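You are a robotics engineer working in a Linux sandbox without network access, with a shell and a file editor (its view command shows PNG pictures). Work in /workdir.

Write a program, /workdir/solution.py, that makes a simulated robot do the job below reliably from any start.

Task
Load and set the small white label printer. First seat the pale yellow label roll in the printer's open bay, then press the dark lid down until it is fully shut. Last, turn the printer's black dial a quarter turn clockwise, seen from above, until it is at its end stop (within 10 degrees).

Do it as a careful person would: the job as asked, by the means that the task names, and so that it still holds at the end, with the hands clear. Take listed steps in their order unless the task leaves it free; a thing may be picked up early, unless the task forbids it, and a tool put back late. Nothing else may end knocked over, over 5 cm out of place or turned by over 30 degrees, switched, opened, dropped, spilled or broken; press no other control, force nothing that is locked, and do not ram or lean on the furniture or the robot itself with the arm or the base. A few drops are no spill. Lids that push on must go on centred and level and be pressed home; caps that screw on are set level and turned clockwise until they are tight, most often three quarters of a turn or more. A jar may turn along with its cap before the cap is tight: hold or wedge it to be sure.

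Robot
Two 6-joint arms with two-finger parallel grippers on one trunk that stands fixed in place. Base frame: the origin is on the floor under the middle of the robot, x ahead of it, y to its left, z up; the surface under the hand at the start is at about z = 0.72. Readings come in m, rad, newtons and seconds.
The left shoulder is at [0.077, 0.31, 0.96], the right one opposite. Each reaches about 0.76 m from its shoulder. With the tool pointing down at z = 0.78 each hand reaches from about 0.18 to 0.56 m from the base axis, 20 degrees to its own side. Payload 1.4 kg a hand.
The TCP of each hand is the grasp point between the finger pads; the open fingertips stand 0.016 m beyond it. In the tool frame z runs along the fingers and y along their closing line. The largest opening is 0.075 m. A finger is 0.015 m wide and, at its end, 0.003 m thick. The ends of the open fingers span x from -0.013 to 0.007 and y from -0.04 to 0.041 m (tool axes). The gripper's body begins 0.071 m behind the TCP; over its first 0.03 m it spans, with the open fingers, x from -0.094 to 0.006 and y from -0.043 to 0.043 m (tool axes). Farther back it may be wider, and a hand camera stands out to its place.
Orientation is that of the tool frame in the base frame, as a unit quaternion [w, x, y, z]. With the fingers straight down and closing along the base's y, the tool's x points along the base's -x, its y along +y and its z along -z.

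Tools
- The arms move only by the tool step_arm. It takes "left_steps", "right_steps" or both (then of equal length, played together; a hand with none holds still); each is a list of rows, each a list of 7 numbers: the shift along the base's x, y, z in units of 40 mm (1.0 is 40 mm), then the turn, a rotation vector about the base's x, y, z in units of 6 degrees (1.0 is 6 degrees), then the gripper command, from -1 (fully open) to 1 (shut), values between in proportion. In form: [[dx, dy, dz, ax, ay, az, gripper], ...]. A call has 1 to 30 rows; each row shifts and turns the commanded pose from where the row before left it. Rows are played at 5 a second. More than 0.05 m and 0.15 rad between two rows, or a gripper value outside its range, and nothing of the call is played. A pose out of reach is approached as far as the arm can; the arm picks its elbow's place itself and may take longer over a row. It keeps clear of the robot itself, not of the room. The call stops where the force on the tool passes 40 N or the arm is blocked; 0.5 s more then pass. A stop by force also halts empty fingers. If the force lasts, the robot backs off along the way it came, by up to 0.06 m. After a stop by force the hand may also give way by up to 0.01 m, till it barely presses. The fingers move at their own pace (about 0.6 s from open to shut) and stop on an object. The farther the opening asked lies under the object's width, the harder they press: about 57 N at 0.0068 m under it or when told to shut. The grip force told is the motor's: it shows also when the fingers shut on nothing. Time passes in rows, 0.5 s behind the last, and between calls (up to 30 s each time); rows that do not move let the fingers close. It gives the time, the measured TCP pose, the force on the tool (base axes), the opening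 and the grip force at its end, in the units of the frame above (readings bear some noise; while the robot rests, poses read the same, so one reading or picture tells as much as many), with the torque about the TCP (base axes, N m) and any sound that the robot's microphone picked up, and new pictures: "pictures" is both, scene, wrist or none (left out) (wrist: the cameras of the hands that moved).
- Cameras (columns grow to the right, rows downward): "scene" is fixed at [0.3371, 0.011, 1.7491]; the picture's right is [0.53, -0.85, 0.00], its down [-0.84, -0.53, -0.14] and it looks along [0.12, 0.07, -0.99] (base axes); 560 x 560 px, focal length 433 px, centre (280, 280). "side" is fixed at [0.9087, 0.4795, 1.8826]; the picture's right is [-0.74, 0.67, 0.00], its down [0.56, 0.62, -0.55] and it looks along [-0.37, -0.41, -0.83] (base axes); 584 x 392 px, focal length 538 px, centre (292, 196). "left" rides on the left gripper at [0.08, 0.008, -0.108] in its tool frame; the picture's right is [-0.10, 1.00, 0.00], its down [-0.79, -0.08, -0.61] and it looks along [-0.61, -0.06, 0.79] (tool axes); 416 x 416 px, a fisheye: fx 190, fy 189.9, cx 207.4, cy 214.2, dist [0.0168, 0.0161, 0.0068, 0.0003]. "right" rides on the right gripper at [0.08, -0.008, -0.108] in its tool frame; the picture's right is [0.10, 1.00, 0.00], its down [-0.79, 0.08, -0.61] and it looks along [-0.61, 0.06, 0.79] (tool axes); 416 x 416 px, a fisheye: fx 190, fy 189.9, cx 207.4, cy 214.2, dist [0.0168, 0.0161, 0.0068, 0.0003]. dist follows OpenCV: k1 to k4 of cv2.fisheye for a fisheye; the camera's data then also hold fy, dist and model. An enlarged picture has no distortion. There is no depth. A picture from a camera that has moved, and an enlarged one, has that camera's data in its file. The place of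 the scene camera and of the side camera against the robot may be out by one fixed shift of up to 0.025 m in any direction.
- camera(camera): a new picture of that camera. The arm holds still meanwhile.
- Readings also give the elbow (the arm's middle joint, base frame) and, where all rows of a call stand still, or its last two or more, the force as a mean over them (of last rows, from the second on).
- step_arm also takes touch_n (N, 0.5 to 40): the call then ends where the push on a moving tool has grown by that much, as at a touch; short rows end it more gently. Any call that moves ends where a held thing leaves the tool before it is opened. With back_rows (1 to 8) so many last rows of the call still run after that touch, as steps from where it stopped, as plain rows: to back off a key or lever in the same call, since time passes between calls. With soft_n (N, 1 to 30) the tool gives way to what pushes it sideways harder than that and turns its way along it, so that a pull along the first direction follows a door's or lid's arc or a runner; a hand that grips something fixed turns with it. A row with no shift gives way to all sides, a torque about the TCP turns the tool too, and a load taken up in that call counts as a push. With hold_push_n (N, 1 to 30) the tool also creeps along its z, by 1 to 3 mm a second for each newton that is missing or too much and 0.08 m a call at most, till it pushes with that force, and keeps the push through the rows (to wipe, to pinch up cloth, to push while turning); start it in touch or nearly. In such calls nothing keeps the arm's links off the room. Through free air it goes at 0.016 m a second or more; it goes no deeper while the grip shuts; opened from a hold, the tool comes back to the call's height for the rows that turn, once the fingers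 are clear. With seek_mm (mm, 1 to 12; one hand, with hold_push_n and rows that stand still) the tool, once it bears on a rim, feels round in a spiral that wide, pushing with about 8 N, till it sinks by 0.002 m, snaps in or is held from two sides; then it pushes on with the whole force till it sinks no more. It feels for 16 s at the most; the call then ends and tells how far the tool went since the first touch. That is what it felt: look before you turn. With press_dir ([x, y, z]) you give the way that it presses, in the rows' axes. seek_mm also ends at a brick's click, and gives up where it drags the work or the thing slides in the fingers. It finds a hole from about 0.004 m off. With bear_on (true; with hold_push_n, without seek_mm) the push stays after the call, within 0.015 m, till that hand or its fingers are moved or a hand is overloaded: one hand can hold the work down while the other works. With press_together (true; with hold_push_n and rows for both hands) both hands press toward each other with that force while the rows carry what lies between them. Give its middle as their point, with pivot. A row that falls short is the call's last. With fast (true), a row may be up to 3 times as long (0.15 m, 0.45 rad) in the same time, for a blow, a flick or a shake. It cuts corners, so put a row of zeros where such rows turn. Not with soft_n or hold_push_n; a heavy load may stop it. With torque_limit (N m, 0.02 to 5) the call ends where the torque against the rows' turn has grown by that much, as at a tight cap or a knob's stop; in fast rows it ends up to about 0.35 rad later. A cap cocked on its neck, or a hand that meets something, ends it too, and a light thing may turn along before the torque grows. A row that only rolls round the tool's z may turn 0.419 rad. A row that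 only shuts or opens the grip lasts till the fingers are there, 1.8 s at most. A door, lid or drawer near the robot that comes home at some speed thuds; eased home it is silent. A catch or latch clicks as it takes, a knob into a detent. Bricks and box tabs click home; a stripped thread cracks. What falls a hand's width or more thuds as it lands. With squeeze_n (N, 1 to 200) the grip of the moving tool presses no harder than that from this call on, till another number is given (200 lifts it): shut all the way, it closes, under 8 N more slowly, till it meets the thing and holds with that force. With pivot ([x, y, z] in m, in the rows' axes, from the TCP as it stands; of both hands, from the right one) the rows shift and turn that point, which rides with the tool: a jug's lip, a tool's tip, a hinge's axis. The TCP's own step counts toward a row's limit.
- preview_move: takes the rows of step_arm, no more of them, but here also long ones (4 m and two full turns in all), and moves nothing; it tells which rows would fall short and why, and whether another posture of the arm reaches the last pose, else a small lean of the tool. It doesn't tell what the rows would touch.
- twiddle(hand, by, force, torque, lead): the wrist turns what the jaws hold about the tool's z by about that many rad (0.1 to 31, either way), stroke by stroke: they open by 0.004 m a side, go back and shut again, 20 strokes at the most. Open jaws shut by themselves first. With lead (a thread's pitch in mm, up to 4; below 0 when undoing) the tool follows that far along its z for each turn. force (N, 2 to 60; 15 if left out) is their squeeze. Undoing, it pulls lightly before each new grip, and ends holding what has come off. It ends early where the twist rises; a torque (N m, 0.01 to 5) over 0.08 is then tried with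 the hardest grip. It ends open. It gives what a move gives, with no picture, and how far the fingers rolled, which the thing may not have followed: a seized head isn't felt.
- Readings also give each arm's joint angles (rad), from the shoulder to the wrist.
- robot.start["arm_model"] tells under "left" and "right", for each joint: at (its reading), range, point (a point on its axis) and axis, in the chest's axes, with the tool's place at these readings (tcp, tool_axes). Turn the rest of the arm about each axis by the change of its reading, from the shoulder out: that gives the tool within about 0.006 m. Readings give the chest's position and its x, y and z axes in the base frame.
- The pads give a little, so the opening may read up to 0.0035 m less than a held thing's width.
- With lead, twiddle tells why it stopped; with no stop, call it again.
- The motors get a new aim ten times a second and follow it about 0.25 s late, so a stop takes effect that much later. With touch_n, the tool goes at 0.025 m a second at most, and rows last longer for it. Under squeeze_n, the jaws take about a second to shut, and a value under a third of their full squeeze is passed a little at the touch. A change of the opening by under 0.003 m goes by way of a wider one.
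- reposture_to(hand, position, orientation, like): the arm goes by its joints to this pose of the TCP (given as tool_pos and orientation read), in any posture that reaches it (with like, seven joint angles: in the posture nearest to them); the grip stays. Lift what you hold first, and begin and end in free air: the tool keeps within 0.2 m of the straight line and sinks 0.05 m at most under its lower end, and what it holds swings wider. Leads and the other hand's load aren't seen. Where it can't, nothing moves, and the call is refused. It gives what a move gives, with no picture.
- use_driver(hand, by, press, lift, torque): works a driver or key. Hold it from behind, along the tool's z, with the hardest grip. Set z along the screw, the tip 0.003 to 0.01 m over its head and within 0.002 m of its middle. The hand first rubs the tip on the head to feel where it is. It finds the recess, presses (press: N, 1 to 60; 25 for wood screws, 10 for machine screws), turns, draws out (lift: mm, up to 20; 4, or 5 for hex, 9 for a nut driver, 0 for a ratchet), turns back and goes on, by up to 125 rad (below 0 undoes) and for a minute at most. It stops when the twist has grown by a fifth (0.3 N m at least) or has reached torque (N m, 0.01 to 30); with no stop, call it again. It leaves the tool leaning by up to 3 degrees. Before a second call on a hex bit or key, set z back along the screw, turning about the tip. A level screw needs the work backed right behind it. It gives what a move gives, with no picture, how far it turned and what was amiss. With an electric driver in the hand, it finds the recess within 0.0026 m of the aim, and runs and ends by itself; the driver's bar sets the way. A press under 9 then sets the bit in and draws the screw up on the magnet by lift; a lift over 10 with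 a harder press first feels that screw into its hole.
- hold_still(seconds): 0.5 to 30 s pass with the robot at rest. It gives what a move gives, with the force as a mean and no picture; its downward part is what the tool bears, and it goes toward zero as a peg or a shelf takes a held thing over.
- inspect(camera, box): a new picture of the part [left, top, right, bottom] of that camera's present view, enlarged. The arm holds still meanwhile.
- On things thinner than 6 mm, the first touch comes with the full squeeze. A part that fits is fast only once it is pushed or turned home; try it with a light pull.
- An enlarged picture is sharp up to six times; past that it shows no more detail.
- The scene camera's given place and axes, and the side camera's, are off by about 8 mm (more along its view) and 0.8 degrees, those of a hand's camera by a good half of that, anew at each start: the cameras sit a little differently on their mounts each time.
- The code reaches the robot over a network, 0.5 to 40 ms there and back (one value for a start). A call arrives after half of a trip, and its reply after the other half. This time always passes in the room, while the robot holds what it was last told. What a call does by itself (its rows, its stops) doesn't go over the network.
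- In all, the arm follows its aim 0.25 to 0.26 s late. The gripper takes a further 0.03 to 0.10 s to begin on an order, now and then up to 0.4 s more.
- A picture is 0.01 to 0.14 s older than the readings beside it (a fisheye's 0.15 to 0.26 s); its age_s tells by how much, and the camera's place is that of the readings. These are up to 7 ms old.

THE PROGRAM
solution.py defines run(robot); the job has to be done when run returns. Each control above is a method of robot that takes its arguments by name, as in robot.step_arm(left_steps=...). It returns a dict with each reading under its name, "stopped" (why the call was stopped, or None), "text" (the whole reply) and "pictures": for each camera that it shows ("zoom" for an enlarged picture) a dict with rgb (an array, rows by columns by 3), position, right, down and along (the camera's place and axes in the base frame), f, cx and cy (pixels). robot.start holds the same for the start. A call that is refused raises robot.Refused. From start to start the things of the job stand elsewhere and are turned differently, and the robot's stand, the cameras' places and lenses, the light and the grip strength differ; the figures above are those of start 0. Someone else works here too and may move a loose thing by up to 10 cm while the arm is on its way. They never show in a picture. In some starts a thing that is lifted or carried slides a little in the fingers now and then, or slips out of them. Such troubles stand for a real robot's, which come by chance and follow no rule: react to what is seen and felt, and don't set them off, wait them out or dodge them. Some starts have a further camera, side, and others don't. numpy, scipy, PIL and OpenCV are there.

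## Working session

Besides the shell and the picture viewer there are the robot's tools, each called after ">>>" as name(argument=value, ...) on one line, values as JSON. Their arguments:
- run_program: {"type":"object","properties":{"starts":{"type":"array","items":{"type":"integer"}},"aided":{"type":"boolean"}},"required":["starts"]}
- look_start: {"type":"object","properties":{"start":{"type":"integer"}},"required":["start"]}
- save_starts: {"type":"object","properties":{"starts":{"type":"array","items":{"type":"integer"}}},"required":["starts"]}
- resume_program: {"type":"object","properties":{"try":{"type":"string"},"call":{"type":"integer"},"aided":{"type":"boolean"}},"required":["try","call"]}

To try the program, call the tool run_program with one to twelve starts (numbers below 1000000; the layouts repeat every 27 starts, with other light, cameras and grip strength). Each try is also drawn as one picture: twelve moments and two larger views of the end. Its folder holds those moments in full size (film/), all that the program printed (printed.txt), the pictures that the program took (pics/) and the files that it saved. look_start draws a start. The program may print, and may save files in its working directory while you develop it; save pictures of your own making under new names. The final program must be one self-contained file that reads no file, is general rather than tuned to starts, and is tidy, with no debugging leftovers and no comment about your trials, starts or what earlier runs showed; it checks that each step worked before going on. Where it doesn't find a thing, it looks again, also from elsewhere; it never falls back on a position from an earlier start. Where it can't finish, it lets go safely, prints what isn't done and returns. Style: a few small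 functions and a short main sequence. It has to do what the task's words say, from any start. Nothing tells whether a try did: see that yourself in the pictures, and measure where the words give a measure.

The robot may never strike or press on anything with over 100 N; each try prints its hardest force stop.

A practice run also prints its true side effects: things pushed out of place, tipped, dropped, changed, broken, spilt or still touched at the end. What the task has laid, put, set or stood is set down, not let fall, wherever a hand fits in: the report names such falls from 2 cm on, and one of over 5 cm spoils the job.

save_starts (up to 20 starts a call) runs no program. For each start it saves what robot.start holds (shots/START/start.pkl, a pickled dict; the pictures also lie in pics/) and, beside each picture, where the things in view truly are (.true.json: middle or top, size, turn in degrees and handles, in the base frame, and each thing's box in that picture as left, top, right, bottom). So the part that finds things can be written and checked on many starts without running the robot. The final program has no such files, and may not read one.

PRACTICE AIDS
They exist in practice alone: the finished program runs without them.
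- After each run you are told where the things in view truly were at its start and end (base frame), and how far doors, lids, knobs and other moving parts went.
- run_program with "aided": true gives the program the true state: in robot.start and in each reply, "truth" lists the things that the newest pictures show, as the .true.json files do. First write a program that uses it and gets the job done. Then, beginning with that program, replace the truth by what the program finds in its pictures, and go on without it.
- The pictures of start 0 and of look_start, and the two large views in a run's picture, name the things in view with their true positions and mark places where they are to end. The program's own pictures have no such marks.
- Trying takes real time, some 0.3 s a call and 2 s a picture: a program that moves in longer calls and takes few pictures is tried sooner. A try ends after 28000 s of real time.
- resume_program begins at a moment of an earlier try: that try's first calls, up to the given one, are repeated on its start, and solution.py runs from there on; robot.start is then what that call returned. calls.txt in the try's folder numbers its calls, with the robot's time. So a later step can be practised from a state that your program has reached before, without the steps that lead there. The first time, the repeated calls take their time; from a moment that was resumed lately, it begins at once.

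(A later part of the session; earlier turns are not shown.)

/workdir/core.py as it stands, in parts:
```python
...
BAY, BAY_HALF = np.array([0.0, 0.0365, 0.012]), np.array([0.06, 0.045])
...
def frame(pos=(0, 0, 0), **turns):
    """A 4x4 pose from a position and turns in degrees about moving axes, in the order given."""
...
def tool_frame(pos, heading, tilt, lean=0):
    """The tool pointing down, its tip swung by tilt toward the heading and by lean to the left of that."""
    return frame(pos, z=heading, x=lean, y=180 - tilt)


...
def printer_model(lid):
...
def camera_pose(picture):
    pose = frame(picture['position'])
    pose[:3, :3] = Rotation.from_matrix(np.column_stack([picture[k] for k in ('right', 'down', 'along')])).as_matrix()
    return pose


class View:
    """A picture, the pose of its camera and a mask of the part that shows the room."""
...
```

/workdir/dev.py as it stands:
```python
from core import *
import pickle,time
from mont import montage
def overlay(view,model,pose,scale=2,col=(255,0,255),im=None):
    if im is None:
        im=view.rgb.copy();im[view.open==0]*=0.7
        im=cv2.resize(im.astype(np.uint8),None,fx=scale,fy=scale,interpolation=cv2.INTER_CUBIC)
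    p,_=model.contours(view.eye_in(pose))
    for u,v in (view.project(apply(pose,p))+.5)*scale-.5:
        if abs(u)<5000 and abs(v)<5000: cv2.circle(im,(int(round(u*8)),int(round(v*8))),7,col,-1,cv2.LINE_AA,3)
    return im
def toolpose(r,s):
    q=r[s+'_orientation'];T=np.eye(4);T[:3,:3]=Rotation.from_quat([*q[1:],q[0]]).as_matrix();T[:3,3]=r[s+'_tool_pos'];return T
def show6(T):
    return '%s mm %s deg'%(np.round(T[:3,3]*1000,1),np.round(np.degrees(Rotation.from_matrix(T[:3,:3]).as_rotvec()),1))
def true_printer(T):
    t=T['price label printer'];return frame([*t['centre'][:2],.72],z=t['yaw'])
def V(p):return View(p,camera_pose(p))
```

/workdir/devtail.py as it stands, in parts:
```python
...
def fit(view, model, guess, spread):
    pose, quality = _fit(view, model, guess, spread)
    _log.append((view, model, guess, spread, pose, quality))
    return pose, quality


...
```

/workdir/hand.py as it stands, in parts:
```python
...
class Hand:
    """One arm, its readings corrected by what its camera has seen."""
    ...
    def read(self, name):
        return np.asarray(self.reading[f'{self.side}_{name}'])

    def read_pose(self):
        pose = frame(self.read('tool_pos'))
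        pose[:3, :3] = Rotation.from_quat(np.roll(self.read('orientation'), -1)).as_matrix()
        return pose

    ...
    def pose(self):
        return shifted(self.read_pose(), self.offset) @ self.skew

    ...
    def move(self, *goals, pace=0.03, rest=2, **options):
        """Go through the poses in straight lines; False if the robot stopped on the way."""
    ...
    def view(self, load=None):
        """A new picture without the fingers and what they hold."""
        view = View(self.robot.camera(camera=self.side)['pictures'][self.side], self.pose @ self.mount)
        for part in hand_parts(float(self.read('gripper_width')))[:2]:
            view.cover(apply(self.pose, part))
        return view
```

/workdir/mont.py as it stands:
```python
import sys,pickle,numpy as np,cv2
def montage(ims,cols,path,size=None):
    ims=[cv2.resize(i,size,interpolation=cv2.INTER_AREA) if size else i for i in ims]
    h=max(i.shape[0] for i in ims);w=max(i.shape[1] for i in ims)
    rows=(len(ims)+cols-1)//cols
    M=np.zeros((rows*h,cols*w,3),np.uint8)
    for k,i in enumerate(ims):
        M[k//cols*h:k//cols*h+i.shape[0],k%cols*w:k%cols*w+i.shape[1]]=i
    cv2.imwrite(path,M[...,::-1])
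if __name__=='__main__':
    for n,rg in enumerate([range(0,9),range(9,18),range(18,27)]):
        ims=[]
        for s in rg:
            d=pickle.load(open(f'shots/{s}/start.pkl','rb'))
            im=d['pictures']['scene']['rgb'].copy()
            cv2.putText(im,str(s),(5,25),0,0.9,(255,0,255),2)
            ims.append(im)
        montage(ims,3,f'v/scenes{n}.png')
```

```bash
cd /workdir && cut -c1-260 runs/006_start0/printed.txt; cat runs/006_start0/calls.txt | cut -c1-200 | head -60
```

```text
[ 0.55622656 -0.05989185  0.72      ] [0.58671527 0.14443509 0.7425    ]
   mv l t 12.7 [ 0.5275 -0.0308  0.8999] read-aim [ -5.1   5.3 -22.1] [1.9 2.9 0.5] F [ 3.4 -1.7 -1.1] M [0.01 0.1  0.04] w 0.0749 0.1 slack -0.000  
  printer 0.45 [ 0.5318 -0.0405  0.72  ] dz 0.0502 skew [-0.3 -9.8  4.1]
plan 0.0067808477700067775 35 0 0.009
   mv l t 17.0 [0.5532 0.1632 0.8745] read-aim [-9.1 -0.6 -1.5] [ 0.3  1.  -0.5] F [-3.9 -0.5 -0.4] M [ 0.06  0.06 -0.03] w 0.0749 0.1 slack 0.098  
   mv l t 18.1 [0.5697 0.1607 0.8851] read-aim [ 0.1 -3.6  7.9] [-0.3 -0.9 -0.3] F [-6.9  0.6  0.4] M [-0.02 -0.07  0.  ] w 0.0749 0.0 slack 0.087  
   mv l t 19.3 [0.5638 0.1629 0.8749] read-aim [ 0.1 -3.9  5. ] [ 0.  -0.3 -0.3] F [ 1.4 -1.1  0.8] M [ 0.03  0.01 -0.02] w 0.0749 0.1 slack 0.094  
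  roll 0.16 [0.6688 0.215  0.7423]
   mv l t 21.8 [0.6419 0.2082 0.7984] read-aim [-28.3  -9.8  -1.3] [ 0.4  2.1 -1.5] F [ 6.4 -1.2 -4.6] M [0.05 0.08 0.01] w 0.0749 0.1 slack 0.036  
   mv l t 22.5 [0.6416 0.2091 0.7969] read-aim [-42.2 -14.3  -8.7] [ 0.4  2.1 -1.4] F [ 6.2 -1.1 -3.2] M [0.06 0.08 0.01] w 0.0749 0.1 slack 0.036  
   mv l t 23.6 [0.6477 0.2142 0.8127] read-aim [-36.1 -13.9   0. ] [ 0.2  0.7 -1.2] F [ 5.7 -1.6 -4.1] M [0.06 0.05 0.06] w 0.0749 0.2 slack 0.035  
   mv l t 24.8 [0.6488 0.2142 0.809 ] read-aim [-35.  -14.6   1.9] [ 0.2  0.4 -1.2] F [ 5.7 -1.  -2.9] M [0.04 0.02 0.  ] w 0.0749 0.1 slack 0.035  
   mv l t 25.9 [0.6481 0.2156 0.8078] read-aim [-35.7 -13.8   3.3] [ 0.2  0.6 -1.2] F [-1.2 -0.9 -1.1] M [0.04 0.03 0.05] w 0.0749 0.0 slack 0.036  
  roll 0.09 [0.6501 0.1757 0.7447]
   mv l t 28.4 [0.665  0.201  0.8235] read-aim [-0.1 10.8 66.5] [ 0.8 -7.5  0.7] F [-15.4   8.5  13.4] M [-0.44  0.24 -0.26] w 0.0747 0.0 slack 0.046  
   mv l t 29.5 [0.6428 0.202  0.8029] read-aim [-10.4  32.1  59.7] [ 3.7 -3.8  1.7] F [-16.8  11.5  15.5] M [-0.56  0.05 -0.33] w 0.0742 0.1 slack 0.054  
   mv l t 30.6 [0.6228 0.2044 0.7849] read-aim [-36.3  43.7  41.7] [7.2 2.3 1.8] F [-13.7  11.9  13.9] M [-0.5  -0.01 -0.28] w 0.0742 0.1 slack 0.049  
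   mv l t 31.7 [0.6241 0.2043 0.7857] read-aim [-41.   43.6  42.5] [7.6 3.6 1.4] F [ 1.4  8.  13.6] M [-0.45  0.2  -0.26] w 0.0742 0.0 slack 0.043  
   mv l t 32.8 [0.6241 0.2043 0.7857] read-aim [-41.   43.6  42.5] [7.6 3.6 1.4] F [ 1.7  8.4 14.6] M [-0.48  0.24 -0.29] w 0.0742 0.0 slack 0.043  
  roll 0.13 [0.6639 0.1978 0.7486]
   mv l t 35.5 [0.6357 0.1618 0.7812] read-aim [-29.4   1.1  38. ] [ 3.2 -0.6 -0.3] F [-4.4  2.8 10.2] M [ 0.17  0.03 -0.01] w 0.0 38.9 slack 0.043  
width 0.0
   mv l t 37.2 [0.6287 0.1546 0.846 ] read-aim [-36.4  -6.1  -7.2] [ 1.2  1.4 -1.2] F [ 3.8 -1.6 -2.5] M [ 0.05  0.05 -0.03] w 0.0 38.9 slack 0.031  
   mv l t 39.5 [ 0.5187 -0.0579  0.8668] read-aim [-32.    1.5  -6.2] [0.9 1.3 0.6] F [ 4.  -4.6 -1. ] M [0.04 0.07 0.01] w 0.0 39.8 slack 0.031  
held 0.06687481619241668 [0.0015 0.0378 0.0415] [0.0069 0.0494 0.0387]
  printer 0.67 [ 0.5463 -0.0481  0.72  ] dz 0.0125 skew [ 0.  -3.   3.7]
   TRUE held label roll [0.583, 0.181, 0.742] 117.0 0 None
   TRUE held label roll lid [0.616, -0.121, 0.855] None None 105.0
   TRUE held price dial [0.525, 0.005, 0.777] None None -30.0
   TRUE held print key [0.479, -0.037, 0.777] None None -0.0
   TRUE held price label printer [0.546, -0.05, 0.759] -135.0 0 None
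   mv l t 41.7 [ 0.5304 -0.0672  0.8552] read-aim [-62.9  28.1  22.2] [2.7 2.8 0.5] F [-3.6  2.7  2. ] M [-0.1  -0.04  0.  ] w 0.0 39.0 slack 0.010  
   mv l t 42.9 [ 0.5252 -0.0632  0.8463] read-aim [-68.1  32.1  13.3] [3.9 4.3 0.5] F [-3.7  2.4  1.6] M [-0.05 -0.03  0.04] w 0.0 38.6 slack 0.010  
   mv l t 44.0 [ 0.5267 -0.0646  0.8534] read-aim [-66.6  30.7  19.1] [3.3 3.7 0.4] F [-3.1  3.3  2. ] M [-0.01  0.01  0.07] w 0.0 39.5 slack 0.010  
   mv l t 45.1 [ 0.526  -0.064   0.8469] read-aim [-67.3  31.3  13.9] [3.7 4.1 0.5] F [-1.9  2.2  0.1] M [-0.05 -0.04  0.03] w 0.0 39.1 slack 0.010  
   mv l t 46.2 [ 0.526  -0.0641  0.8469] read-aim [-67.3  31.2  13.1] [3.7 4.1 0.5] F [-2.   1.6  1.4] M [-0.06 -0.08  0.02] w 0.0 38.6 slack 0.010  
   mv l t 47.8 [ 0.5336 -0.0715  0.7927] read-aim [-59.7  23.8  26.9] [2.1 2.3 0.3] F [-6.   4.2  2.6] M [ 0.04  0.14 -0.02] w 0.0 38.9 slack 0.019  
   mv l t 48.9 [ 0.5337 -0.0715  0.7927] read-aim [-59.6  23.8  27.7] [2.1 2.3 0.3] F [-6.4  4.1  2.6] M [ 0.02  0.05 -0.01] w 0.0 39.4 slack 0.019  
   mv l t 50.0 [ 0.5337 -0.0715  0.7927] read-aim [-59.6  23.8  27.7] [2.1 2.3 0.3] F [-5.7  5.   2.3] M [ 0.03  0.04 -0.02] w 0.0 39.3 slack 0.019  
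   mv l t 51.1 [ 0.5337 -0.0716  0.7926] read-aim [-59.6  23.7  27.6] [2.1 2.3 0.3] F [-5.7  4.4  2.5] M [0.01 0.11 0.04] w 0.0 39.0 slack 0.019  
   mv l t 52.2 [ 0.5337 -0.0716  0.7926] read-aim [-59.6  23.7  27.6] [2.1 2.3 0.3] F [-5.2  4.5  3.7] M [0.03 0.01 0.02] w 0.0 39.1 slack 0.019  
   TRUE low label roll [0.583, 0.181, 0.742] 117.0 0 None
   TRUE low label roll lid [0.616, -0.121, 0.855] None None 105.0
   TRUE low price dial [0.525, 0.005, 0.777] None None -30.0
   TRUE low price label printer [0.546, -0.05, 0.759] -135.0 0 None
   TRUE low print key [0.479, -0.037, 0.777] None None -0.0
   mv l t 53.4 [ 0.5347 -0.0723  0.7901] read-aim [-58.6  23.   28.1] [1.9 2.  0.4] F [-2.8  3.5  3.5] M [0.09 0.1  0.04] w 0.0 39.0 slack 0.020  
   mv l t 54.5 [ 0.5351 -0.0729  0.7891] read-aim [-58.2  22.4  30.1] [1.9 1.8 0.3] F [-0.2  0.7  4.2] M [0.07 0.14 0.03] w 0.0 38.8 slack 0.020  
   mv l t 55.6 [ 0.5364 -0.0735  0.7873] read-aim [-56.9  21.8  31.3] [1.8 1.6 0.3] F [-0.4  1.4  3.2] M [0.06 0.11 0.03] w 0.0 39.1 slack 0.019  
   mv l t 56.7 [ 0.5376 -0.0745  0.785 ] read-aim [-55.7  20.8  32. ] [1.4 1.4 0.2] F [-3.3  2.8  3.3] M [0.07 0.12 0.04] w 0.0 38.7 slack 0.020  
   mv l t 57.9 [ 0.538  -0.0752  0.7836] read-aim [-55.3  20.1  33.6] [1.5 1.1 0.3] F [-1.4  1.2  3.6] M [0.08 0.15 0.04] w 0.0 38.9 slack 0.020  
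   mv l t 59.0 [ 0.5391 -0.0759  0.7818] read-aim [-54.2  19.4  34.8] [1.2 0.8 0.3] F [-2.6  2.3  4.4] M [0.09 0.11 0.  ] w 0.0 39.5 slack 0.020  
   mv l t 60.1 [ 0.5398 -0.0765  0.7803] read-aim [-53.5  18.8  36.3] [1.  0.6 0.2] F [-1.1  1.7  4.4] M [ 0.11  0.14 -0.01] w 0.0 39.3 slack 0.021  
   mv l t 61.2 [ 0.5409 -0.0772  0.7787] read-aim [-52.4  18.1  37.7] [0.8 0.4 0.2] F [-2.4  0.9  4.4] M [0.17 0.11 0.  ] w 0.0 39.1 slack 0.021  
   TRUE down label roll [0.583, 0.181, 0.742] 117.0 0 None
   TRUE down label roll lid [0.616, -0.121, 0.855] None None 105.0
   TRUE down price dial [0.525, 0.005, 0.777] None None -30.0
   TRUE down price label printer [0.546, -0.05, 0.759] -135.0 0 None
   TRUE down print key [0.479, -0.037, 0.777] None None -0.0
   mv l t 63.4 [ 0.5496 -0.0692  0.7788] read-aim [-43.7  26.1  37.8] [ 0.9 -0.4  0.6] F [2.  1.8 4.7] M [-0.07  0.24 -0.18] w 0.0614 0.1 slack 0.021  
   TRUE open label roll [0.583, 0.181, 0.742] 117.0 0 None
   TRUE open label roll lid [0.616, -0.12, 0.855] None None 105.0
   TRUE open price dial [0.525, 0.005, 0.777] None None -30.0
   TRUE open price label printer [0.545, -0.05, 0.759] -135.0 0 None
   TRUE open print key [0.478, -0.037, 0.777] None None -0.0
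   mv l t 66.0 [ 0.5278 -0.0637  0.8592] read-aim [-65.5  31.6  16.2] [3.3 3.3 0.3] F [-0.9  1.5  1.1] M [-0.04 -0.08  0.  ] w 0.0615 0.0 slack 0.009  
   mv l t 67.7 [ 0.463  -0.0095  0.9046] read-aim [-74.6  29.8  -2.4] [4.5 5.9 0.3] F [-6.3  3.2 -3.3] M [-0.05 -0.03  0.  ] w 0.0615 0.1 slack 0.042  
   mv l t 71.8 [0.1999 0.3426 1.0121] read-aim [-65.1  27.6   7.1] [-0.5  6.3  0.8] F [ 2.6 -0.1  2. ] M [-0.03 -0.04  0.  ] w 0.0615 0.1 slack 0.170  
   TRUE seated label roll [0.583, 0.181, 0.742] 117.0 0 None
   TRUE seated label roll lid [0.615, -0.12, 0.855] None None 105.0
   TRUE seated price dial [0.524, 0.006, 0.777] None None -30.0
   TRUE seated print key [0.477, -0.037, 0.777] None None -0.0
   TRUE seated price label printer [0.544, -0.05, 0.759] -135.0 0 None
1 12.7 s step_arm
2 12.7 s camera
3 17.0 s step_arm
4 18.1 s step_arm
5 19.3 s step_arm
6 19.3 s camera
7 21.8 s step_arm
8 22.5 s step_arm
9 23.6 s step_arm
10 24.8 s step_arm
11 25.9 s step_arm
12 25.9 s camera
13 28.4 s step_arm
14 29.5 s step_arm
15 30.6 s step_arm
16 31.7 s step_arm
17 32.8 s step_arm
18 32.9 s camera
19 35.5 s step_arm
20 37.2 s step_arm
21 39.5 s step_arm
22 39.5 s camera
23 41.0 s camera
24 41.7 s step_arm
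25 42.9 s step_arm
26 44.0 s step_arm
27 45.1 s step_arm
28 46.2 s step_arm
29 46.2 s camera
30 47.8 s step_arm
31 48.9 s step_arm
32 50.0 s step_arm
33 51.1 s step_arm
34 52.2 s step_arm
35 52.2 s camera
36 52.3 s camera
37 53.4 s step_arm
38 54.5 s step_arm
39 55.6 s step_arm
40 56.7 s step_arm
41 57.9 s step_arm
42 59.0 s step_arm
43 60.1 s step_arm
44 61.2 s step_arm
45 61.2 s camera
46 61.3 s camera
47 63.4 s step_arm
48 63.4 s camera
49 63.4 s camera
50 66.0 s step_arm
51 67.7 s step_arm
52 67.7 s camera
53 71.8 s step_arm
54 71.8 s camera
```

View /workdir/runs/006_start0/film.png

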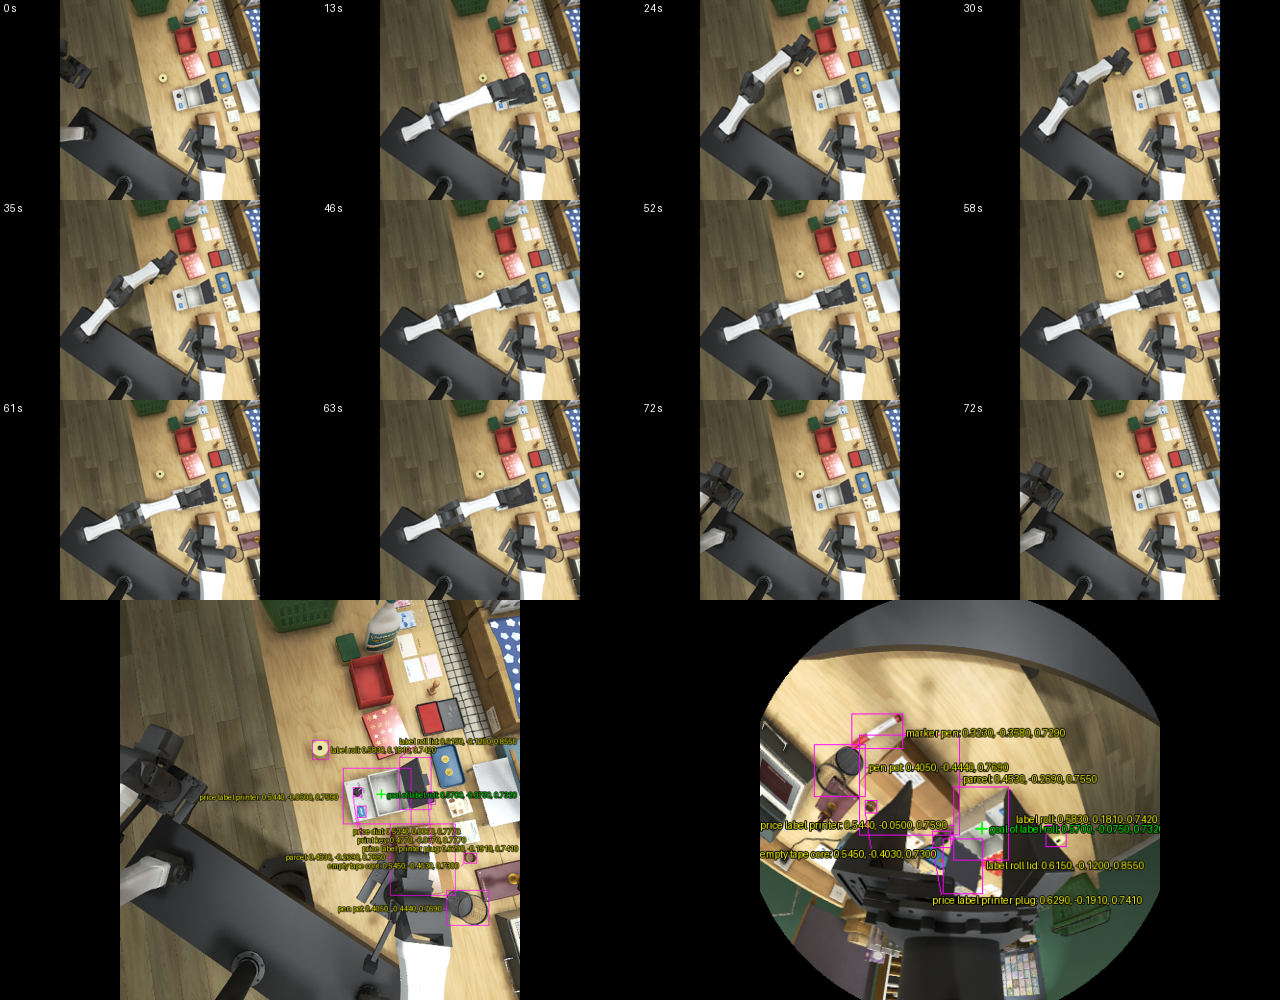

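```bash
cd /workdir && cat > fm.py <<'E'
import sys,glob,cv2
from mont import montage
run=sys.argv[1];sel=[int(a) for a in sys.argv[2:]]
fs=sorted(glob.glob(f'runs/{run}*/fit*.jpg'))
ims=[cv2.imread(f)[...,::-1] for k,f in enumerate(fs) if not sel or k in sel]
n=len(ims);cols=2 if n<=4 else 3 if n<=9 else 4 if n<=16 else 5
s=min(832,1800//cols)
montage(ims,cols,'v/fits.png',(s,s));print(len(fs))
E
python fm.py 006_start0 4 5 6 7 8 9
```

```text
10
```

View /workdir/v/fits.png

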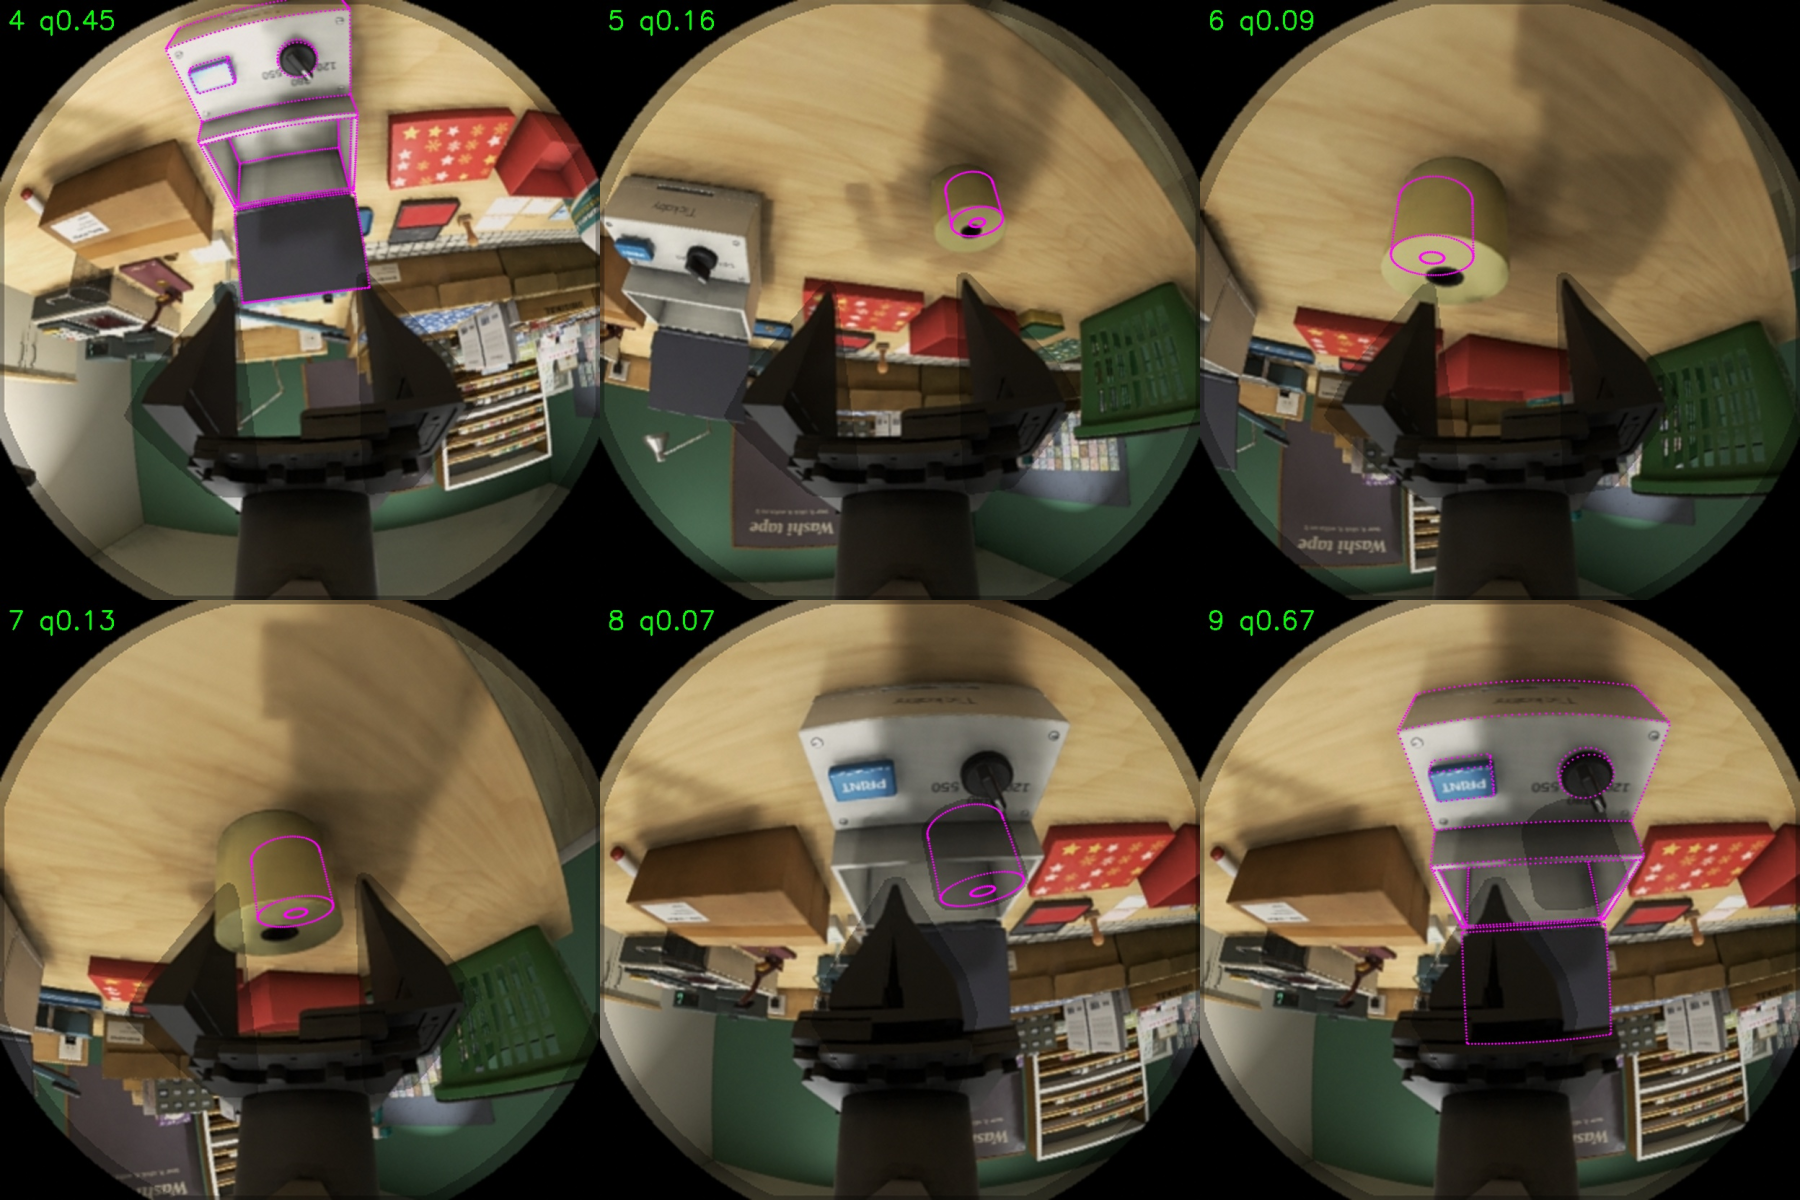

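```bash
cd /workdir && cat > t7.py <<'E'
from dev import *
F=pickle.load(open('runs/006_start0/fits.pkl','rb'))
for k,f in enumerate(F):
    c=camera_pose(f['camera'])
    print(k,f['camera'].get('age_s'),show6(np.linalg.inv(c)@f['cam']),'| cam',np.round(c[:3,3],4),np.round(c[:3,2],3),'| pose',show6(f['pose']))
E
python t7.py; cat runs/006_start0/pics/002_left.json; python - <<'E'
import pickle
d=pickle.load(open('/workdir/shots/0/start.pkl','rb'));print(d['text'][:1500])
E
```

```text
0 0.188 [-0.  0.  0.] mm [0. 0. 0.] deg | cam [0.1897 0.4565 1.1094] [ 0.607 -0.046 -0.793] | pose [277.1 448.5 996.5] mm [   0.3 -179.8   -1.3] deg
1 0.2 [0. 0. 0.] mm [0. 0. 0.] deg | cam [ 0.2046 -0.1804  1.1097] [ 0.606  0.066 -0.793] | pose [ 282.1 -172.1 1004.1] mm [   0.3 -179.8   -0.5] deg
2 0.046 [0. 0. 0.] mm [ 0.  0. -0.] deg | cam [0.3371 0.011  1.7491] [ 0.117  0.073 -0.99 ] | pose [556.2 -59.9 738.4] mm [   1.    -0.4 -135.2] deg
3 0.046 [0. 0. 0.] mm [ 0.  0. -0.] deg | cam [0.3371 0.011  1.7491] [ 0.117  0.073 -0.99 ] | pose [586.7 144.4 743.6] mm [-0.  0. -0.] deg
4 0.185 [ 2.  -4.6 -8.9] mm [-0.  -0.1 -0. ] deg | cam [0.4483 0.0584 0.9612] [ 0.596 -0.676 -0.433] | pose [497.8 -19.6 671.7] mm [  -7.3   10.4 -131.3] deg
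5 0.208 [  7.1  16.5 -28.9] mm [-9.8 -1.5  4. ] deg | cam [0.4503 0.1968 0.8883] [ 0.854 -0.261 -0.451] | pose [668.8 215.  742.3] mm [ 0.4 -0.   0. ] deg
6 0.201 [  7.5  16.6 -29.5] mm [-9.7 -1.6  4. ] deg | cam [0.5322 0.2362 0.8228] [ 0.871 -0.162 -0.464] | pose [650.1 175.7 744.7] mm [-0.1  0.3 -0. ] deg
7 0.186 [ 13.3  14.4 -32.2] mm [-9.7 -1.6  4. ] deg | cam [0.511  0.211  0.8084] [ 0.851 -0.059 -0.522] | pose [663.9 197.8 748.6] mm [-0.1  0.   0. ] deg
8 0.192 [  6.6  16.7 -30.7] mm [-9.9 -1.6  4. ] deg | cam [0.4377 0.0259 0.8829] [ 0.606 -0.633 -0.482] | pose [564.4 -33.7 830.5] mm [ -3.9   3.  -36.3] deg
9 0.192 [  6.6  16.7 -30.7] mm [-9.9 -1.6  4. ] deg | cam [0.4377 0.0259 0.8829] [ 0.606 -0.633 -0.482] | pose [556.2 -56.2 760.2] mm [   4.1   -7.6 -135. ] deg
time: 0.0
left_tool_pos: [0.2693, 0.4514, 1.0007]
left_orientation: [-0.001, -0.002, 1.0, 0.007]
left_force: [0.7, -0.3, 0.3]
left_torque: [0.03, 0.02, 0.02]
left_gripper_width: 0.0749
left_grasp_force: 0.0
left_joint angles: [-0.531, 0.086, 0.0, 1.655, 1.396, 1.585, -0.527]
left_elbow: [0.0965, 0.3209, 1.2249]
right_tool_pos: [0.2849, -0.1715, 1.0023]
right_orientation: [-0.002, -0.002, 1.0, 0.003]
right_force: [0.3, 0.1, -0.4]
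right_torque: [0.03, -0.01, 0.0]
right_gripper_width: 0.0749
right_grasp_force: 0.3
right_joint angles: [0.443, 0.101, 0.0, 1.632, 1.408, 1.564, 0.44]
right_elbow: [0.1032, -0.2798, 1.2224]
chest position: [-0.0001, -0.0, 0.96]
chest axes: [[1.0, 0.0002, 0.0], [-0.0002, 1.0, 0.0], [0.0, 0.0, 1.0]]cat: runs/006_start0/pics/002_left.json: No such file or directory
```

```bash
cd /workdir && export OMP_NUM_THREADS=1 && ls runs/006_start0/pics | head -20; cat > t7.py <<'E'
from dev import *
F=pickle.load(open('runs/006_start0/fits.pkl','rb'))
f=F[4];v=View(f['camera'],f['cam']);M=printer_model(105)
P=frame((.546,-.05,.72),z=-135)
ims=[overlay(v,M,f['pose'],3)[:700,250:950],overlay(v,M,P,3)[:700,250:950]]
montage(ims,2,'v/a.png')
print({k:x for k,x in f['camera'].items() if k!='rgb'})
E
python t7.py
```

```text
000_left.json
000_left.png
000_right.json
000_right.png
000_scene.json
000_scene.png
000_side.json
000_side.png
003_left.json
003_left.png
008_left.json
008_left.png
015_left.json
015_left.png
022_left.json
022_left.png
027_left.json
027_left.png
028_scene.json
028_scene.png
{'position': array([0.4483, 0.0584, 0.9612]), 'right': array([0.7599, 0.6493, 0.0318]), 'down': array([ 0.2597, -0.348 ,  0.9008]), 'along': array([ 0.596 , -0.6763, -0.4331]), 'f': 190.0, 'cx': 207.4, 'cy': 214.2, 'fy': 189.9, 'dist': array([0.0168, 0.0161, 0.0068, 0.0003]), 'model': 'fisheye', 'age_s': 0.185}
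```

View /workdir/v/a.png

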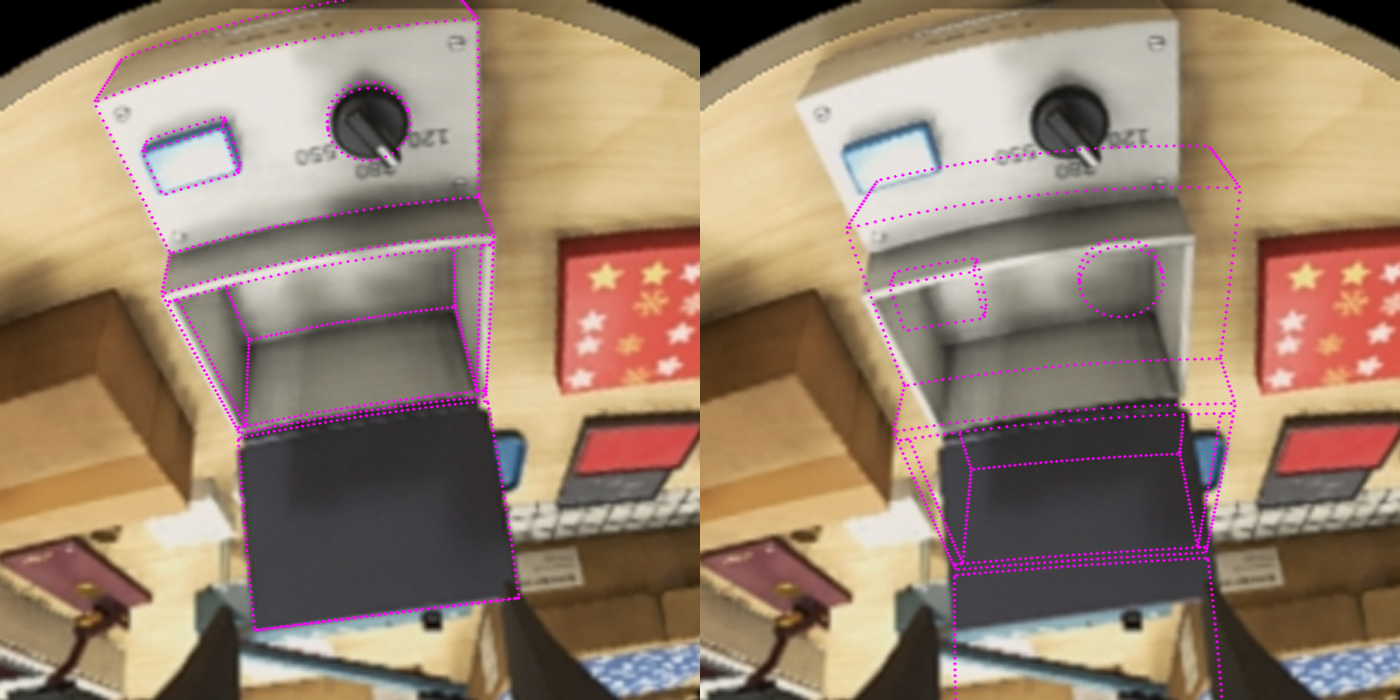

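```bash
cd /workdir && cat > exp2.py <<'E'


def run(robot):
    left = Hand(robot, 'left')
    printer = frame((.546, -.05, .72), z=-135)
    def text():
        print('      TEXT', [l for l in left.reading['text'].split('\n') if not l.startswith(('left_', 'right_', 'chest', 'time'))])
    def still(n):
        for _ in range(n):
            left.reading = robot.hold_still(seconds=0.5)
            print('      still', left.read('tool_pos'), left.read('joint angles'), left.read('force'))
    def look():
        seen, q = fit(left.view(), printer_model(105), printer, [.025] * 3 + [.06] * 3)
        true = printer @ np.linalg.inv(seen) @ left.pose
        print('      look q %.2f' % q, np.round((true - left.pose)[:3, 3] * 1000, 1), np.round(np.degrees(Rotation.from_matrix(left.pose[:3, :3].T @ true[:3, :3]).as_rotvec()), 1))
    left.move(printer @ tool_frame(BAY + (0, -0.07, 0.19), 90, 30)); text(); print(left.read('joint angles'))
    look(); still(3); look()
    left.move(printer @ tool_frame(BAY + (0, -0.10, 0.16), 90, 33)); text()
    look(); still(2); look()
    print('out of reach')
    left.move(printer @ tool_frame(BAY + (0, 0.0, 0.22), 90, 33)); text()
    left.move(printer @ tool_frame(BAY + (0, -0.10, 0.16), 90, 33)); text()
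    left.aim = left.read_pose()
    print('touch')
    left.opening = 0
    left.move(tool_frame((.42, .16, .77), -20, 30)); text()
    left.move(tool_frame((.42, .16, .71), -20, 30), touch_n=4); text()
    still(2)
    left.move(); text()
    left.move(tool_frame((.42, .16, .77), -20, 30)); text()
    print('press')
    for z in (.75, .74, .735, .73, .72, .71, .70, .68):
        left.move(tool_frame((.42, .16, z), -20, 30)); text()
    left.move(tool_frame((.42, .16, .77), -20, 30)); text()
    print('hold push')
    left.move(tool_frame((.42, .16, .745), -20, 30)); text()
    left.move(rest=15, hold_push_n=8, press_dir=[0, 0, -1]); text()
    left.move(); text()
    left.move(tool_frame((.42, .16, .79), -20, 30)); text()
    r = robot.camera(camera='left'); print(r.keys())
E
cat core.py hand.py exp2.py devtail.py > solution.py && python -c "import solution"
```

```text
(no output)
```

>>> run_program(starts=[0])

```text
start 0: the program ran to its end; ended at 43 s after 33 calls; force stops 1, the hardest at 52 N; side effects: none; picture: runs/007_start0/film.png
truly, at the start (base frame, m): label roll middle [0.571, 0.151, 0.742], turned 135.0 degrees; label roll bay top [0.571, -0.076, 0.732], turned -135.0 degrees; label roll lid middle [0.616, -0.121, 0.855], turned to 105.0 degrees (shut 0.0, open 105.0); price dial middle [0.525, 0.005, 0.777], turned to -30.0 degrees (shut -60.0, open 60.0); parcel middle [0.453, -0.269, 0.755], turned -138.0 degrees; print key middle [0.479, -0.037, 0.777], slid to -0.0 (shut 0.0, open 0.002); marker pen middle [0.323, -0.358, 0.729], turned -60.0 degrees; price label printer middle [0.546, -0.05, 0.759], turned -135.0 degrees; pen pot middle [0.405, -0.444, 0.769], turned -135.0 degrees; price label printer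 plug middle [0.629, -0.191, 0.741], turned -135.0 degrees; empty tape core middle [0.545, -0.403, 0.73], turned -135.0 degrees
truly, at the end (base frame, m): label roll middle [0.571, 0.151, 0.742], turned 135.0 degrees; label roll bay top [0.571, -0.076, 0.732], turned -135.0 degrees; label roll lid middle [0.616, -0.121, 0.855], turned to 105.0 degrees (shut 0.0, open 105.0); price dial middle [0.525, 0.005, 0.777], turned to -30.0 degrees (shut -60.0, open 60.0); print key middle [0.479, -0.037, 0.777], slid to -0.0 (shut 0.0, open 0.002); price label printer middle [0.546, -0.05, 0.759], turned -135.0 degrees; parcel middle [0.453, -0.269, 0.755], turned -138.0 degrees; marker pen middle [0.323, -0.358, 0.729], turned -60.0 degrees; gift box lid middle [0.757, 0.028, 0.73], turned -128.0 degrees; pen pot middle [0.405, -0.444, 0.769], turned -135.0 degrees; price label printer plug middle [0.629, -0.191, 0.741], turned -135.0 degrees; empty tape core middle [0.545, -0.403, 0.73], turned -135.0 degrees
truly, parts that move: label roll lid turns from 0 (shut) to 105 (open) degrees: 105 at the start, 105 to 105 on the way, 105 at the end; price dial turns from -60 (shut) to 60 (open) degrees: -30 at the start, -30 to -30 on the way, -30 at the end; print key slides from 0 (shut) to 2 (open) mm: -0 at the start, -0 to -0 on the way, -0 at the end
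    TEXT ["left joints allow a turn about the tool's z of: [2.094, -2.094]"]
   mv l t 33.2 [0.4232 0.157  0.7288] read-aim [ 3.2 -3.  18.8] [-0.4 -0.5 -0.5] F [-7.7  2.7 17.8] M [-0.05  0.03 -0.08] w 0.0 39.3 slack 0.230  
      TEXT ["left joints allow a turn about the tool's z of: [2.094, -2.094]"]
   mv l t 34.4 [0.4232 0.1571 0.7282] read-aim [ 3.2 -2.9 28.2] [-0.5 -0.4 -0.4] F [-13.2   4.4  28.2] M [-0.06 -0.03 -0.03] w 0.0 38.9 slack 0.230  
      TEXT ["left joints allow a turn about the tool's z of: [2.094, -2.094]"]
   mv l t 35.2 [0.4188 0.1566 0.7296] read-aim [0. 0. 0.] [0. 0. 0.] F [ 0.1 -0.1  0.5] M [0.03 0.16 0.03] w 0.0 0.1 slack 0.230 stopped in row 2 (left hand): the force on the tool passed its limit at 52 N (the readings are from after the stop); the commanded pose is now the measured one 
      TEXT ["left joints allow a turn about the tool's z of: [2.094, -2.094]", 'stops so far: 1, the hardest at 52 N', 'stopped in row 2 (left hand): the force on the tool passed its limit at 52 N (the readings are from after the stop); the commanded pose is now the measured one']
   mv l t 36.5 [0.4215 0.1604 0.7624] read-aim [ 1.5  0.4 -7.6] [ 0.4 -0.3  0.2] F [ 2.7 -1.  -3.6] M [-0.03  0.03 -0.04] w 0.0 0.0 slack 0.229  
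      TEXT ["left joints allow a turn about the tool's z of: [2.094, -2.094]", 'stops so far: 1, the hardest at 52 N']
hold push
   mv l t 37.6 [0.4277 0.1582 0.7482] read-aim [ 7.7 -1.8  3.2] [-0.2 -1.5  0.1] F [ 0.1 -0.6  2.1] M [-0.02  0.01  0.03] w 0.0 0.0 slack 0.229  
      TEXT ["left joints allow a turn about the tool's z of: [2.094, -2.094]", 'stops so far: 1, the hardest at 52 N']
   mv l t 41.1 [0.4259 0.1589 0.7286] read-aim [  5.9  -1.1 -16.4] [-0.1 -1.2  0.1] F [-5.5  1.3 12.1] M [-0.03  0.05 -0.02] w 0.0 0.1 slack 0.230  
      TEXT ["left joints allow a turn about the tool's z of: [2.094, -2.094]", 'stops so far: 1, the hardest at 52 N']
   mv l t 42.0 [0.4259 0.1589 0.7286] read-aim [  5.9  -1.1 -16.4] [-0.1 -1.2  0.1] F [-6.2  2.1 12. ] M [ 0.    0.02 -0.02] w 0.0 0.1 slack 0.230  
      TEXT ["left joints allow a turn about the tool's z of: [2.094, -2.094]", 'stops so far: 1, the hardest at 52 N']
   mv l t 43.4 [0.4219 0.1605 0.758 ] read-aim [  1.9   0.5 -32. ] [ 0.2 -0.6  0.2] F [ 1.  -0.7 -2.7] M [-0.03 -0.02 -0.04] w 0.0 0.0 slack 0.231  
      TEXT ["left joints allow a turn about the tool's z of: [2.094, -2.094]", 'stops so far: 1, the hardest at 52 N']
dict_keys(['stopped', 'text', 'taken', 'pictures'])
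```

```bash
cd /workdir && cut -c1-420 runs/007_start0/printed.txt
```

```text
   mv l t 5.4 [ 0.5223 -0.0239  0.9295] read-aim [-0.   2.4  7.5] [-0.5 -0.4  0.3] F [-4.6  3.4 -0.2] M [-0.01 -0.01  0.04] w 0.0749 0.1 slack 0.014  
      TEXT ["left joints allow a turn about the tool's z of: [1.92, -2.269]"]
[ 0.597  0.935  0.     0.705  0.974  1.478 -0.159]
      look q 0.51 [-1.5  1.4  9.4] [ 0.7 -3.3  3.6]
      still [ 0.5222 -0.024   0.9295] [ 0.597  0.935  0.     0.705  0.974  1.478 -0.159] [-4.4  2.8  0. ]
      still [ 0.5222 -0.0241  0.9294] [ 0.597  0.935  0.     0.705  0.974  1.478 -0.159] [-4.1  3.1  0.3]
      still [ 0.5221 -0.0241  0.9294] [ 0.597  0.935  0.     0.705  0.974  1.478 -0.159] [-4.6  2.9 -0.8]
      look q 0.52 [-1.5  1.3  8.7] [ 0.7 -3.2  3.5]
   mv l t 12.3 [ 0.494  -0.0028  0.8785] read-aim [ -7.1   2.3 -13.5] [ 1.4  1.7 -0. ] F [ 0.4 -0.6 -2.4] M [0.01 0.01 0.01] w 0.0749 0.0 slack 0.066  
      TEXT ["left joints allow a turn about the tool's z of: [1.92, -2.269]"]
      look q 0.66 [-3.8 -3.6  7.1] [-0.1 -2.6  3.9]
      still [ 0.4942 -0.0029  0.8787] [ 0.59   0.738  0.     1.26   0.613  1.47  -0.168] [-0.2 -1.3 -1.7]
      still [ 0.4943 -0.0029  0.8789] [ 0.59   0.738  0.     1.26   0.613  1.47  -0.168] [-1.1 -0.8 -2.3]
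      look q 0.66 [-3.5 -3.3  7.6] [ 0.1 -2.6  4. ]
out of reach
   mv l t 17.5 [ 0.5383 -0.0406  0.9139] read-aim [-33.5  35.2 -38.1] [1.2 1.7 0. ] F [ 5.  -2.4 -0.6] M [ 0.06  0.09 -0.03] w 0.0749 0.1 slack -0.000  
      TEXT ["left hand out of reach, approached as far as the arm can: row 3 (row 3: the arm can't take that pose from this posture; short by 0.02 m and 0.0 rad)", "left joints allow a turn about the tool's z of: [1.92, -2.269]"]
   mv l t 19.2 [0.4667 0.0269 0.8639] read-aim [-34.4  32.  -28.1] [0.3 0.1 0.2] F [-5.6  3.8 -1.6] M [-0.04 -0.1   0.04] w 0.0749 0.0 slack 0.115  
      TEXT ["left joints allow a turn about the tool's z of: [1.92, -2.269]"]
touch
   mv l t 21.3 [0.4249 0.1561 0.7718] read-aim [ 4.9 -3.9  1.8] [-0.4 -0.2 -1. ] F [ 2.8 -1.7 -1.2] M [ 0.02  0.   -0.04] w 0.0 38.6 slack 0.224  
      TEXT ["left joints allow a turn about the tool's z of: [2.094, -2.094]"]
   mv l t 22.5 [0.4249 0.1552 0.7686] read-aim [0. 0. 0.] [0. 0. 0.] F [-0.3  0.1 -1.2] M [-0.03 -0.04 -0.01] w 0.0 39.3 slack 0.225 stopped in row 1 (left hand): the force on the tool changed by as much as was asked; the commanded pose now lies on the row's line, as far along as the tool got 
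      TEXT ["left joints allow a turn about the tool's z of: [2.094, -2.094]", "stopped in row 1 (left hand): the force on the tool changed by as much as was asked; the commanded pose now lies on the row's line, as far along as the tool got"]
      still [0.4249 0.1552 0.7686] [ 0.377  0.501  0.     2.185 -0.079  1.571  0.01 ] [ 1.2 -1.1 -1.4]
      still [0.425  0.1552 0.7687] [ 0.377  0.501  0.     2.185 -0.079  1.571  0.01 ] [ 0.1  0.2 -0.5]
   mv l t 25.4 [0.425  0.1552 0.7687] read-aim [0.1 0.  0.1] [0. 0. 0.] F [ 1.   0.9 -1.3] M [-0.03  0.   -0.03] w 0.0 39.6 slack 0.225  
      TEXT ["left joints allow a turn about the tool's z of: [2.094, -2.094]"]
   mv l t 26.5 [0.422  0.1579 0.7688] read-aim [ 2.  -2.1 -1.2] [-0.2 -0.  -0.5] F [ 2.8 -1.2 -2.9] M [-0.01 -0.04 -0.03] w 0.0 39.2 slack 0.227  
      TEXT ["left joints allow a turn about the tool's z of: [2.094, -2.094]"]
press
   mv l t 27.6 [0.424  0.157  0.7564] read-aim [ 4.  -3.   6.4] [-0.5 -0.7 -0.4] F [-0.7  0.3  2. ] M [-0.01  0.03 -0.05] w 0.0 39.3 slack 0.229  
      TEXT ["left joints allow a turn about the tool's z of: [2.094, -2.094]"]
   mv l t 28.8 [0.4232 0.1574 0.7462] read-aim [ 3.2 -2.6  6.2] [-0.5 -0.6 -0.4] F [-0.2 -1.5  2.3] M [ 0.    0.05 -0.01] w 0.0 39.4 slack 0.230  
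      TEXT ["left joints allow a turn about the tool's z of: [2.094, -2.094]"]
   mv l t 29.9 [0.4231 0.1577 0.7406] read-aim [ 3.1 -2.3  5.6] [-0.5 -0.4 -0.4] F [ 0.4 -0.8  2.1] M [ 0.02  0.1  -0.02] w 0.0 39.8 slack 0.230  
      TEXT ["left joints allow a turn about the tool's z of: [2.094, -2.094]"]
   mv l t 31.0 [0.4233 0.1571 0.7363] read-aim [ 3.3 -2.9  6.3] [-0.5 -0.6 -0.4] F [0.4 0.1 2. ] M [-0.01  0.06 -0.02] w 0.0 39.4 slack 0.230  
      TEXT ["left joints allow a turn about the tool's z of: [2.094, -2.094]"]
   mv l t 32.1 [0.4233 0.1573 0.7291] read-aim [ 3.3 -2.7  9.1] [-0.5 -0.4 -0.4] F [-3.4 -0.2  6.8] M [ 0.03  0.04 -0.04] w 0.0 39.0 slack 0.230  
      TEXT ["left joints allow a turn about the tool's z of: [2.094, -2.094]"]
   mv l t 33.2 [0.4232 0.157  0.7288] read-aim [ 3.2 -3.  18.8] [-0.4 -0.5 -0.5] F [-7.7  2.7 17.8] M [-0.05  0.03 -0.08] w 0.0 39.3 slack 0.230  
      TEXT ["left joints allow a turn about the tool's z of: [2.094, -2.094]"]
   mv l t 34.4 [0.4232 0.1571 0.7282] read-aim [ 3.2 -2.9 28.2] [-0.5 -0.4 -0.4] F [-13.2   4.4  28.2] M [-0.06 -0.03 -0.03] w 0.0 38.9 slack 0.230  
      TEXT ["left joints allow a turn about the tool's z of: [2.094, -2.094]"]
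   mv l t 35.2 [0.4188 0.1566 0.7296] read-aim [0. 0. 0.] [0. 0. 0.] F [ 0.1 -0.1  0.5] M [0.03 0.16 0.03] w 0.0 0.1 slack 0.230 stopped in row 2 (left hand): the force on the tool passed its limit at 52 N (the readings are from after the stop); the commanded pose is now the measured one 
      TEXT ["left joints allow a turn about the tool's z of: [2.094, -2.094]", 'stops so far: 1, the hardest at 52 N', 'stopped in row 2 (left hand): the force on the tool passed its limit at 52 N (the readings are from after the stop); the commanded pose is now the measured one']
   mv l t 36.5 [0.4215 0.1604 0.7624] read-aim [ 1.5  0.4 -7.6] [ 0.4 -0.3  0.2] F [ 2.7 -1.  -3.6] M [-0.03  0.03 -0.04] w 0.0 0.0 slack 0.229  
      TEXT ["left joints allow a turn about the tool's z of: [2.094, -2.094]", 'stops so far: 1, the hardest at 52 N']
hold push
   mv l t 37.6 [0.4277 0.1582 0.7482] read-aim [ 7.7 -1.8  3.2] [-0.2 -1.5  0.1] F [ 0.1 -0.6  2.1] M [-0.02  0.01  0.03] w 0.0 0.0 slack 0.229  
      TEXT ["left joints allow a turn about the tool's z of: [2.094, -2.094]", 'stops so far: 1, the hardest at 52 N']
   mv l t 41.1 [0.4259 0.1589 0.7286] read-aim [  5.9  -1.1 -16.4] [-0.1 -1.2  0.1] F [-5.5  1.3 12.1] M [-0.03  0.05 -0.02] w 0.0 0.1 slack 0.230  
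      TEXT ["left joints allow a turn about the tool's z of: [2.094, -2.094]", 'stops so far: 1, the hardest at 52 N']
   mv l t 42.0 [0.4259 0.1589 0.7286] read-aim [  5.9  -1.1 -16.4] [-0.1 -1.2  0.1] F [-6.2  2.1 12. ] M [ 0.    0.02 -0.02] w 0.0 0.1 slack 0.230  
      TEXT ["left joints allow a turn about the tool's z of: [2.094, -2.094]", 'stops so far: 1, the hardest at 52 N']
   mv l t 43.4 [0.4219 0.1605 0.758 ] read-aim [  1.9   0.5 -32. ] [ 0.2 -0.6  0.2] F [ 1.  -0.7 -2.7] M [-0.03 -0.02 -0.04] w 0.0 0.0 slack 0.231  
      TEXT ["left joints allow a turn about the tool's z of: [2.094, -2.094]", 'stops so far: 1, the hardest at 52 N']
dict_keys(['stopped', 'text', 'taken', 'pictures'])
```

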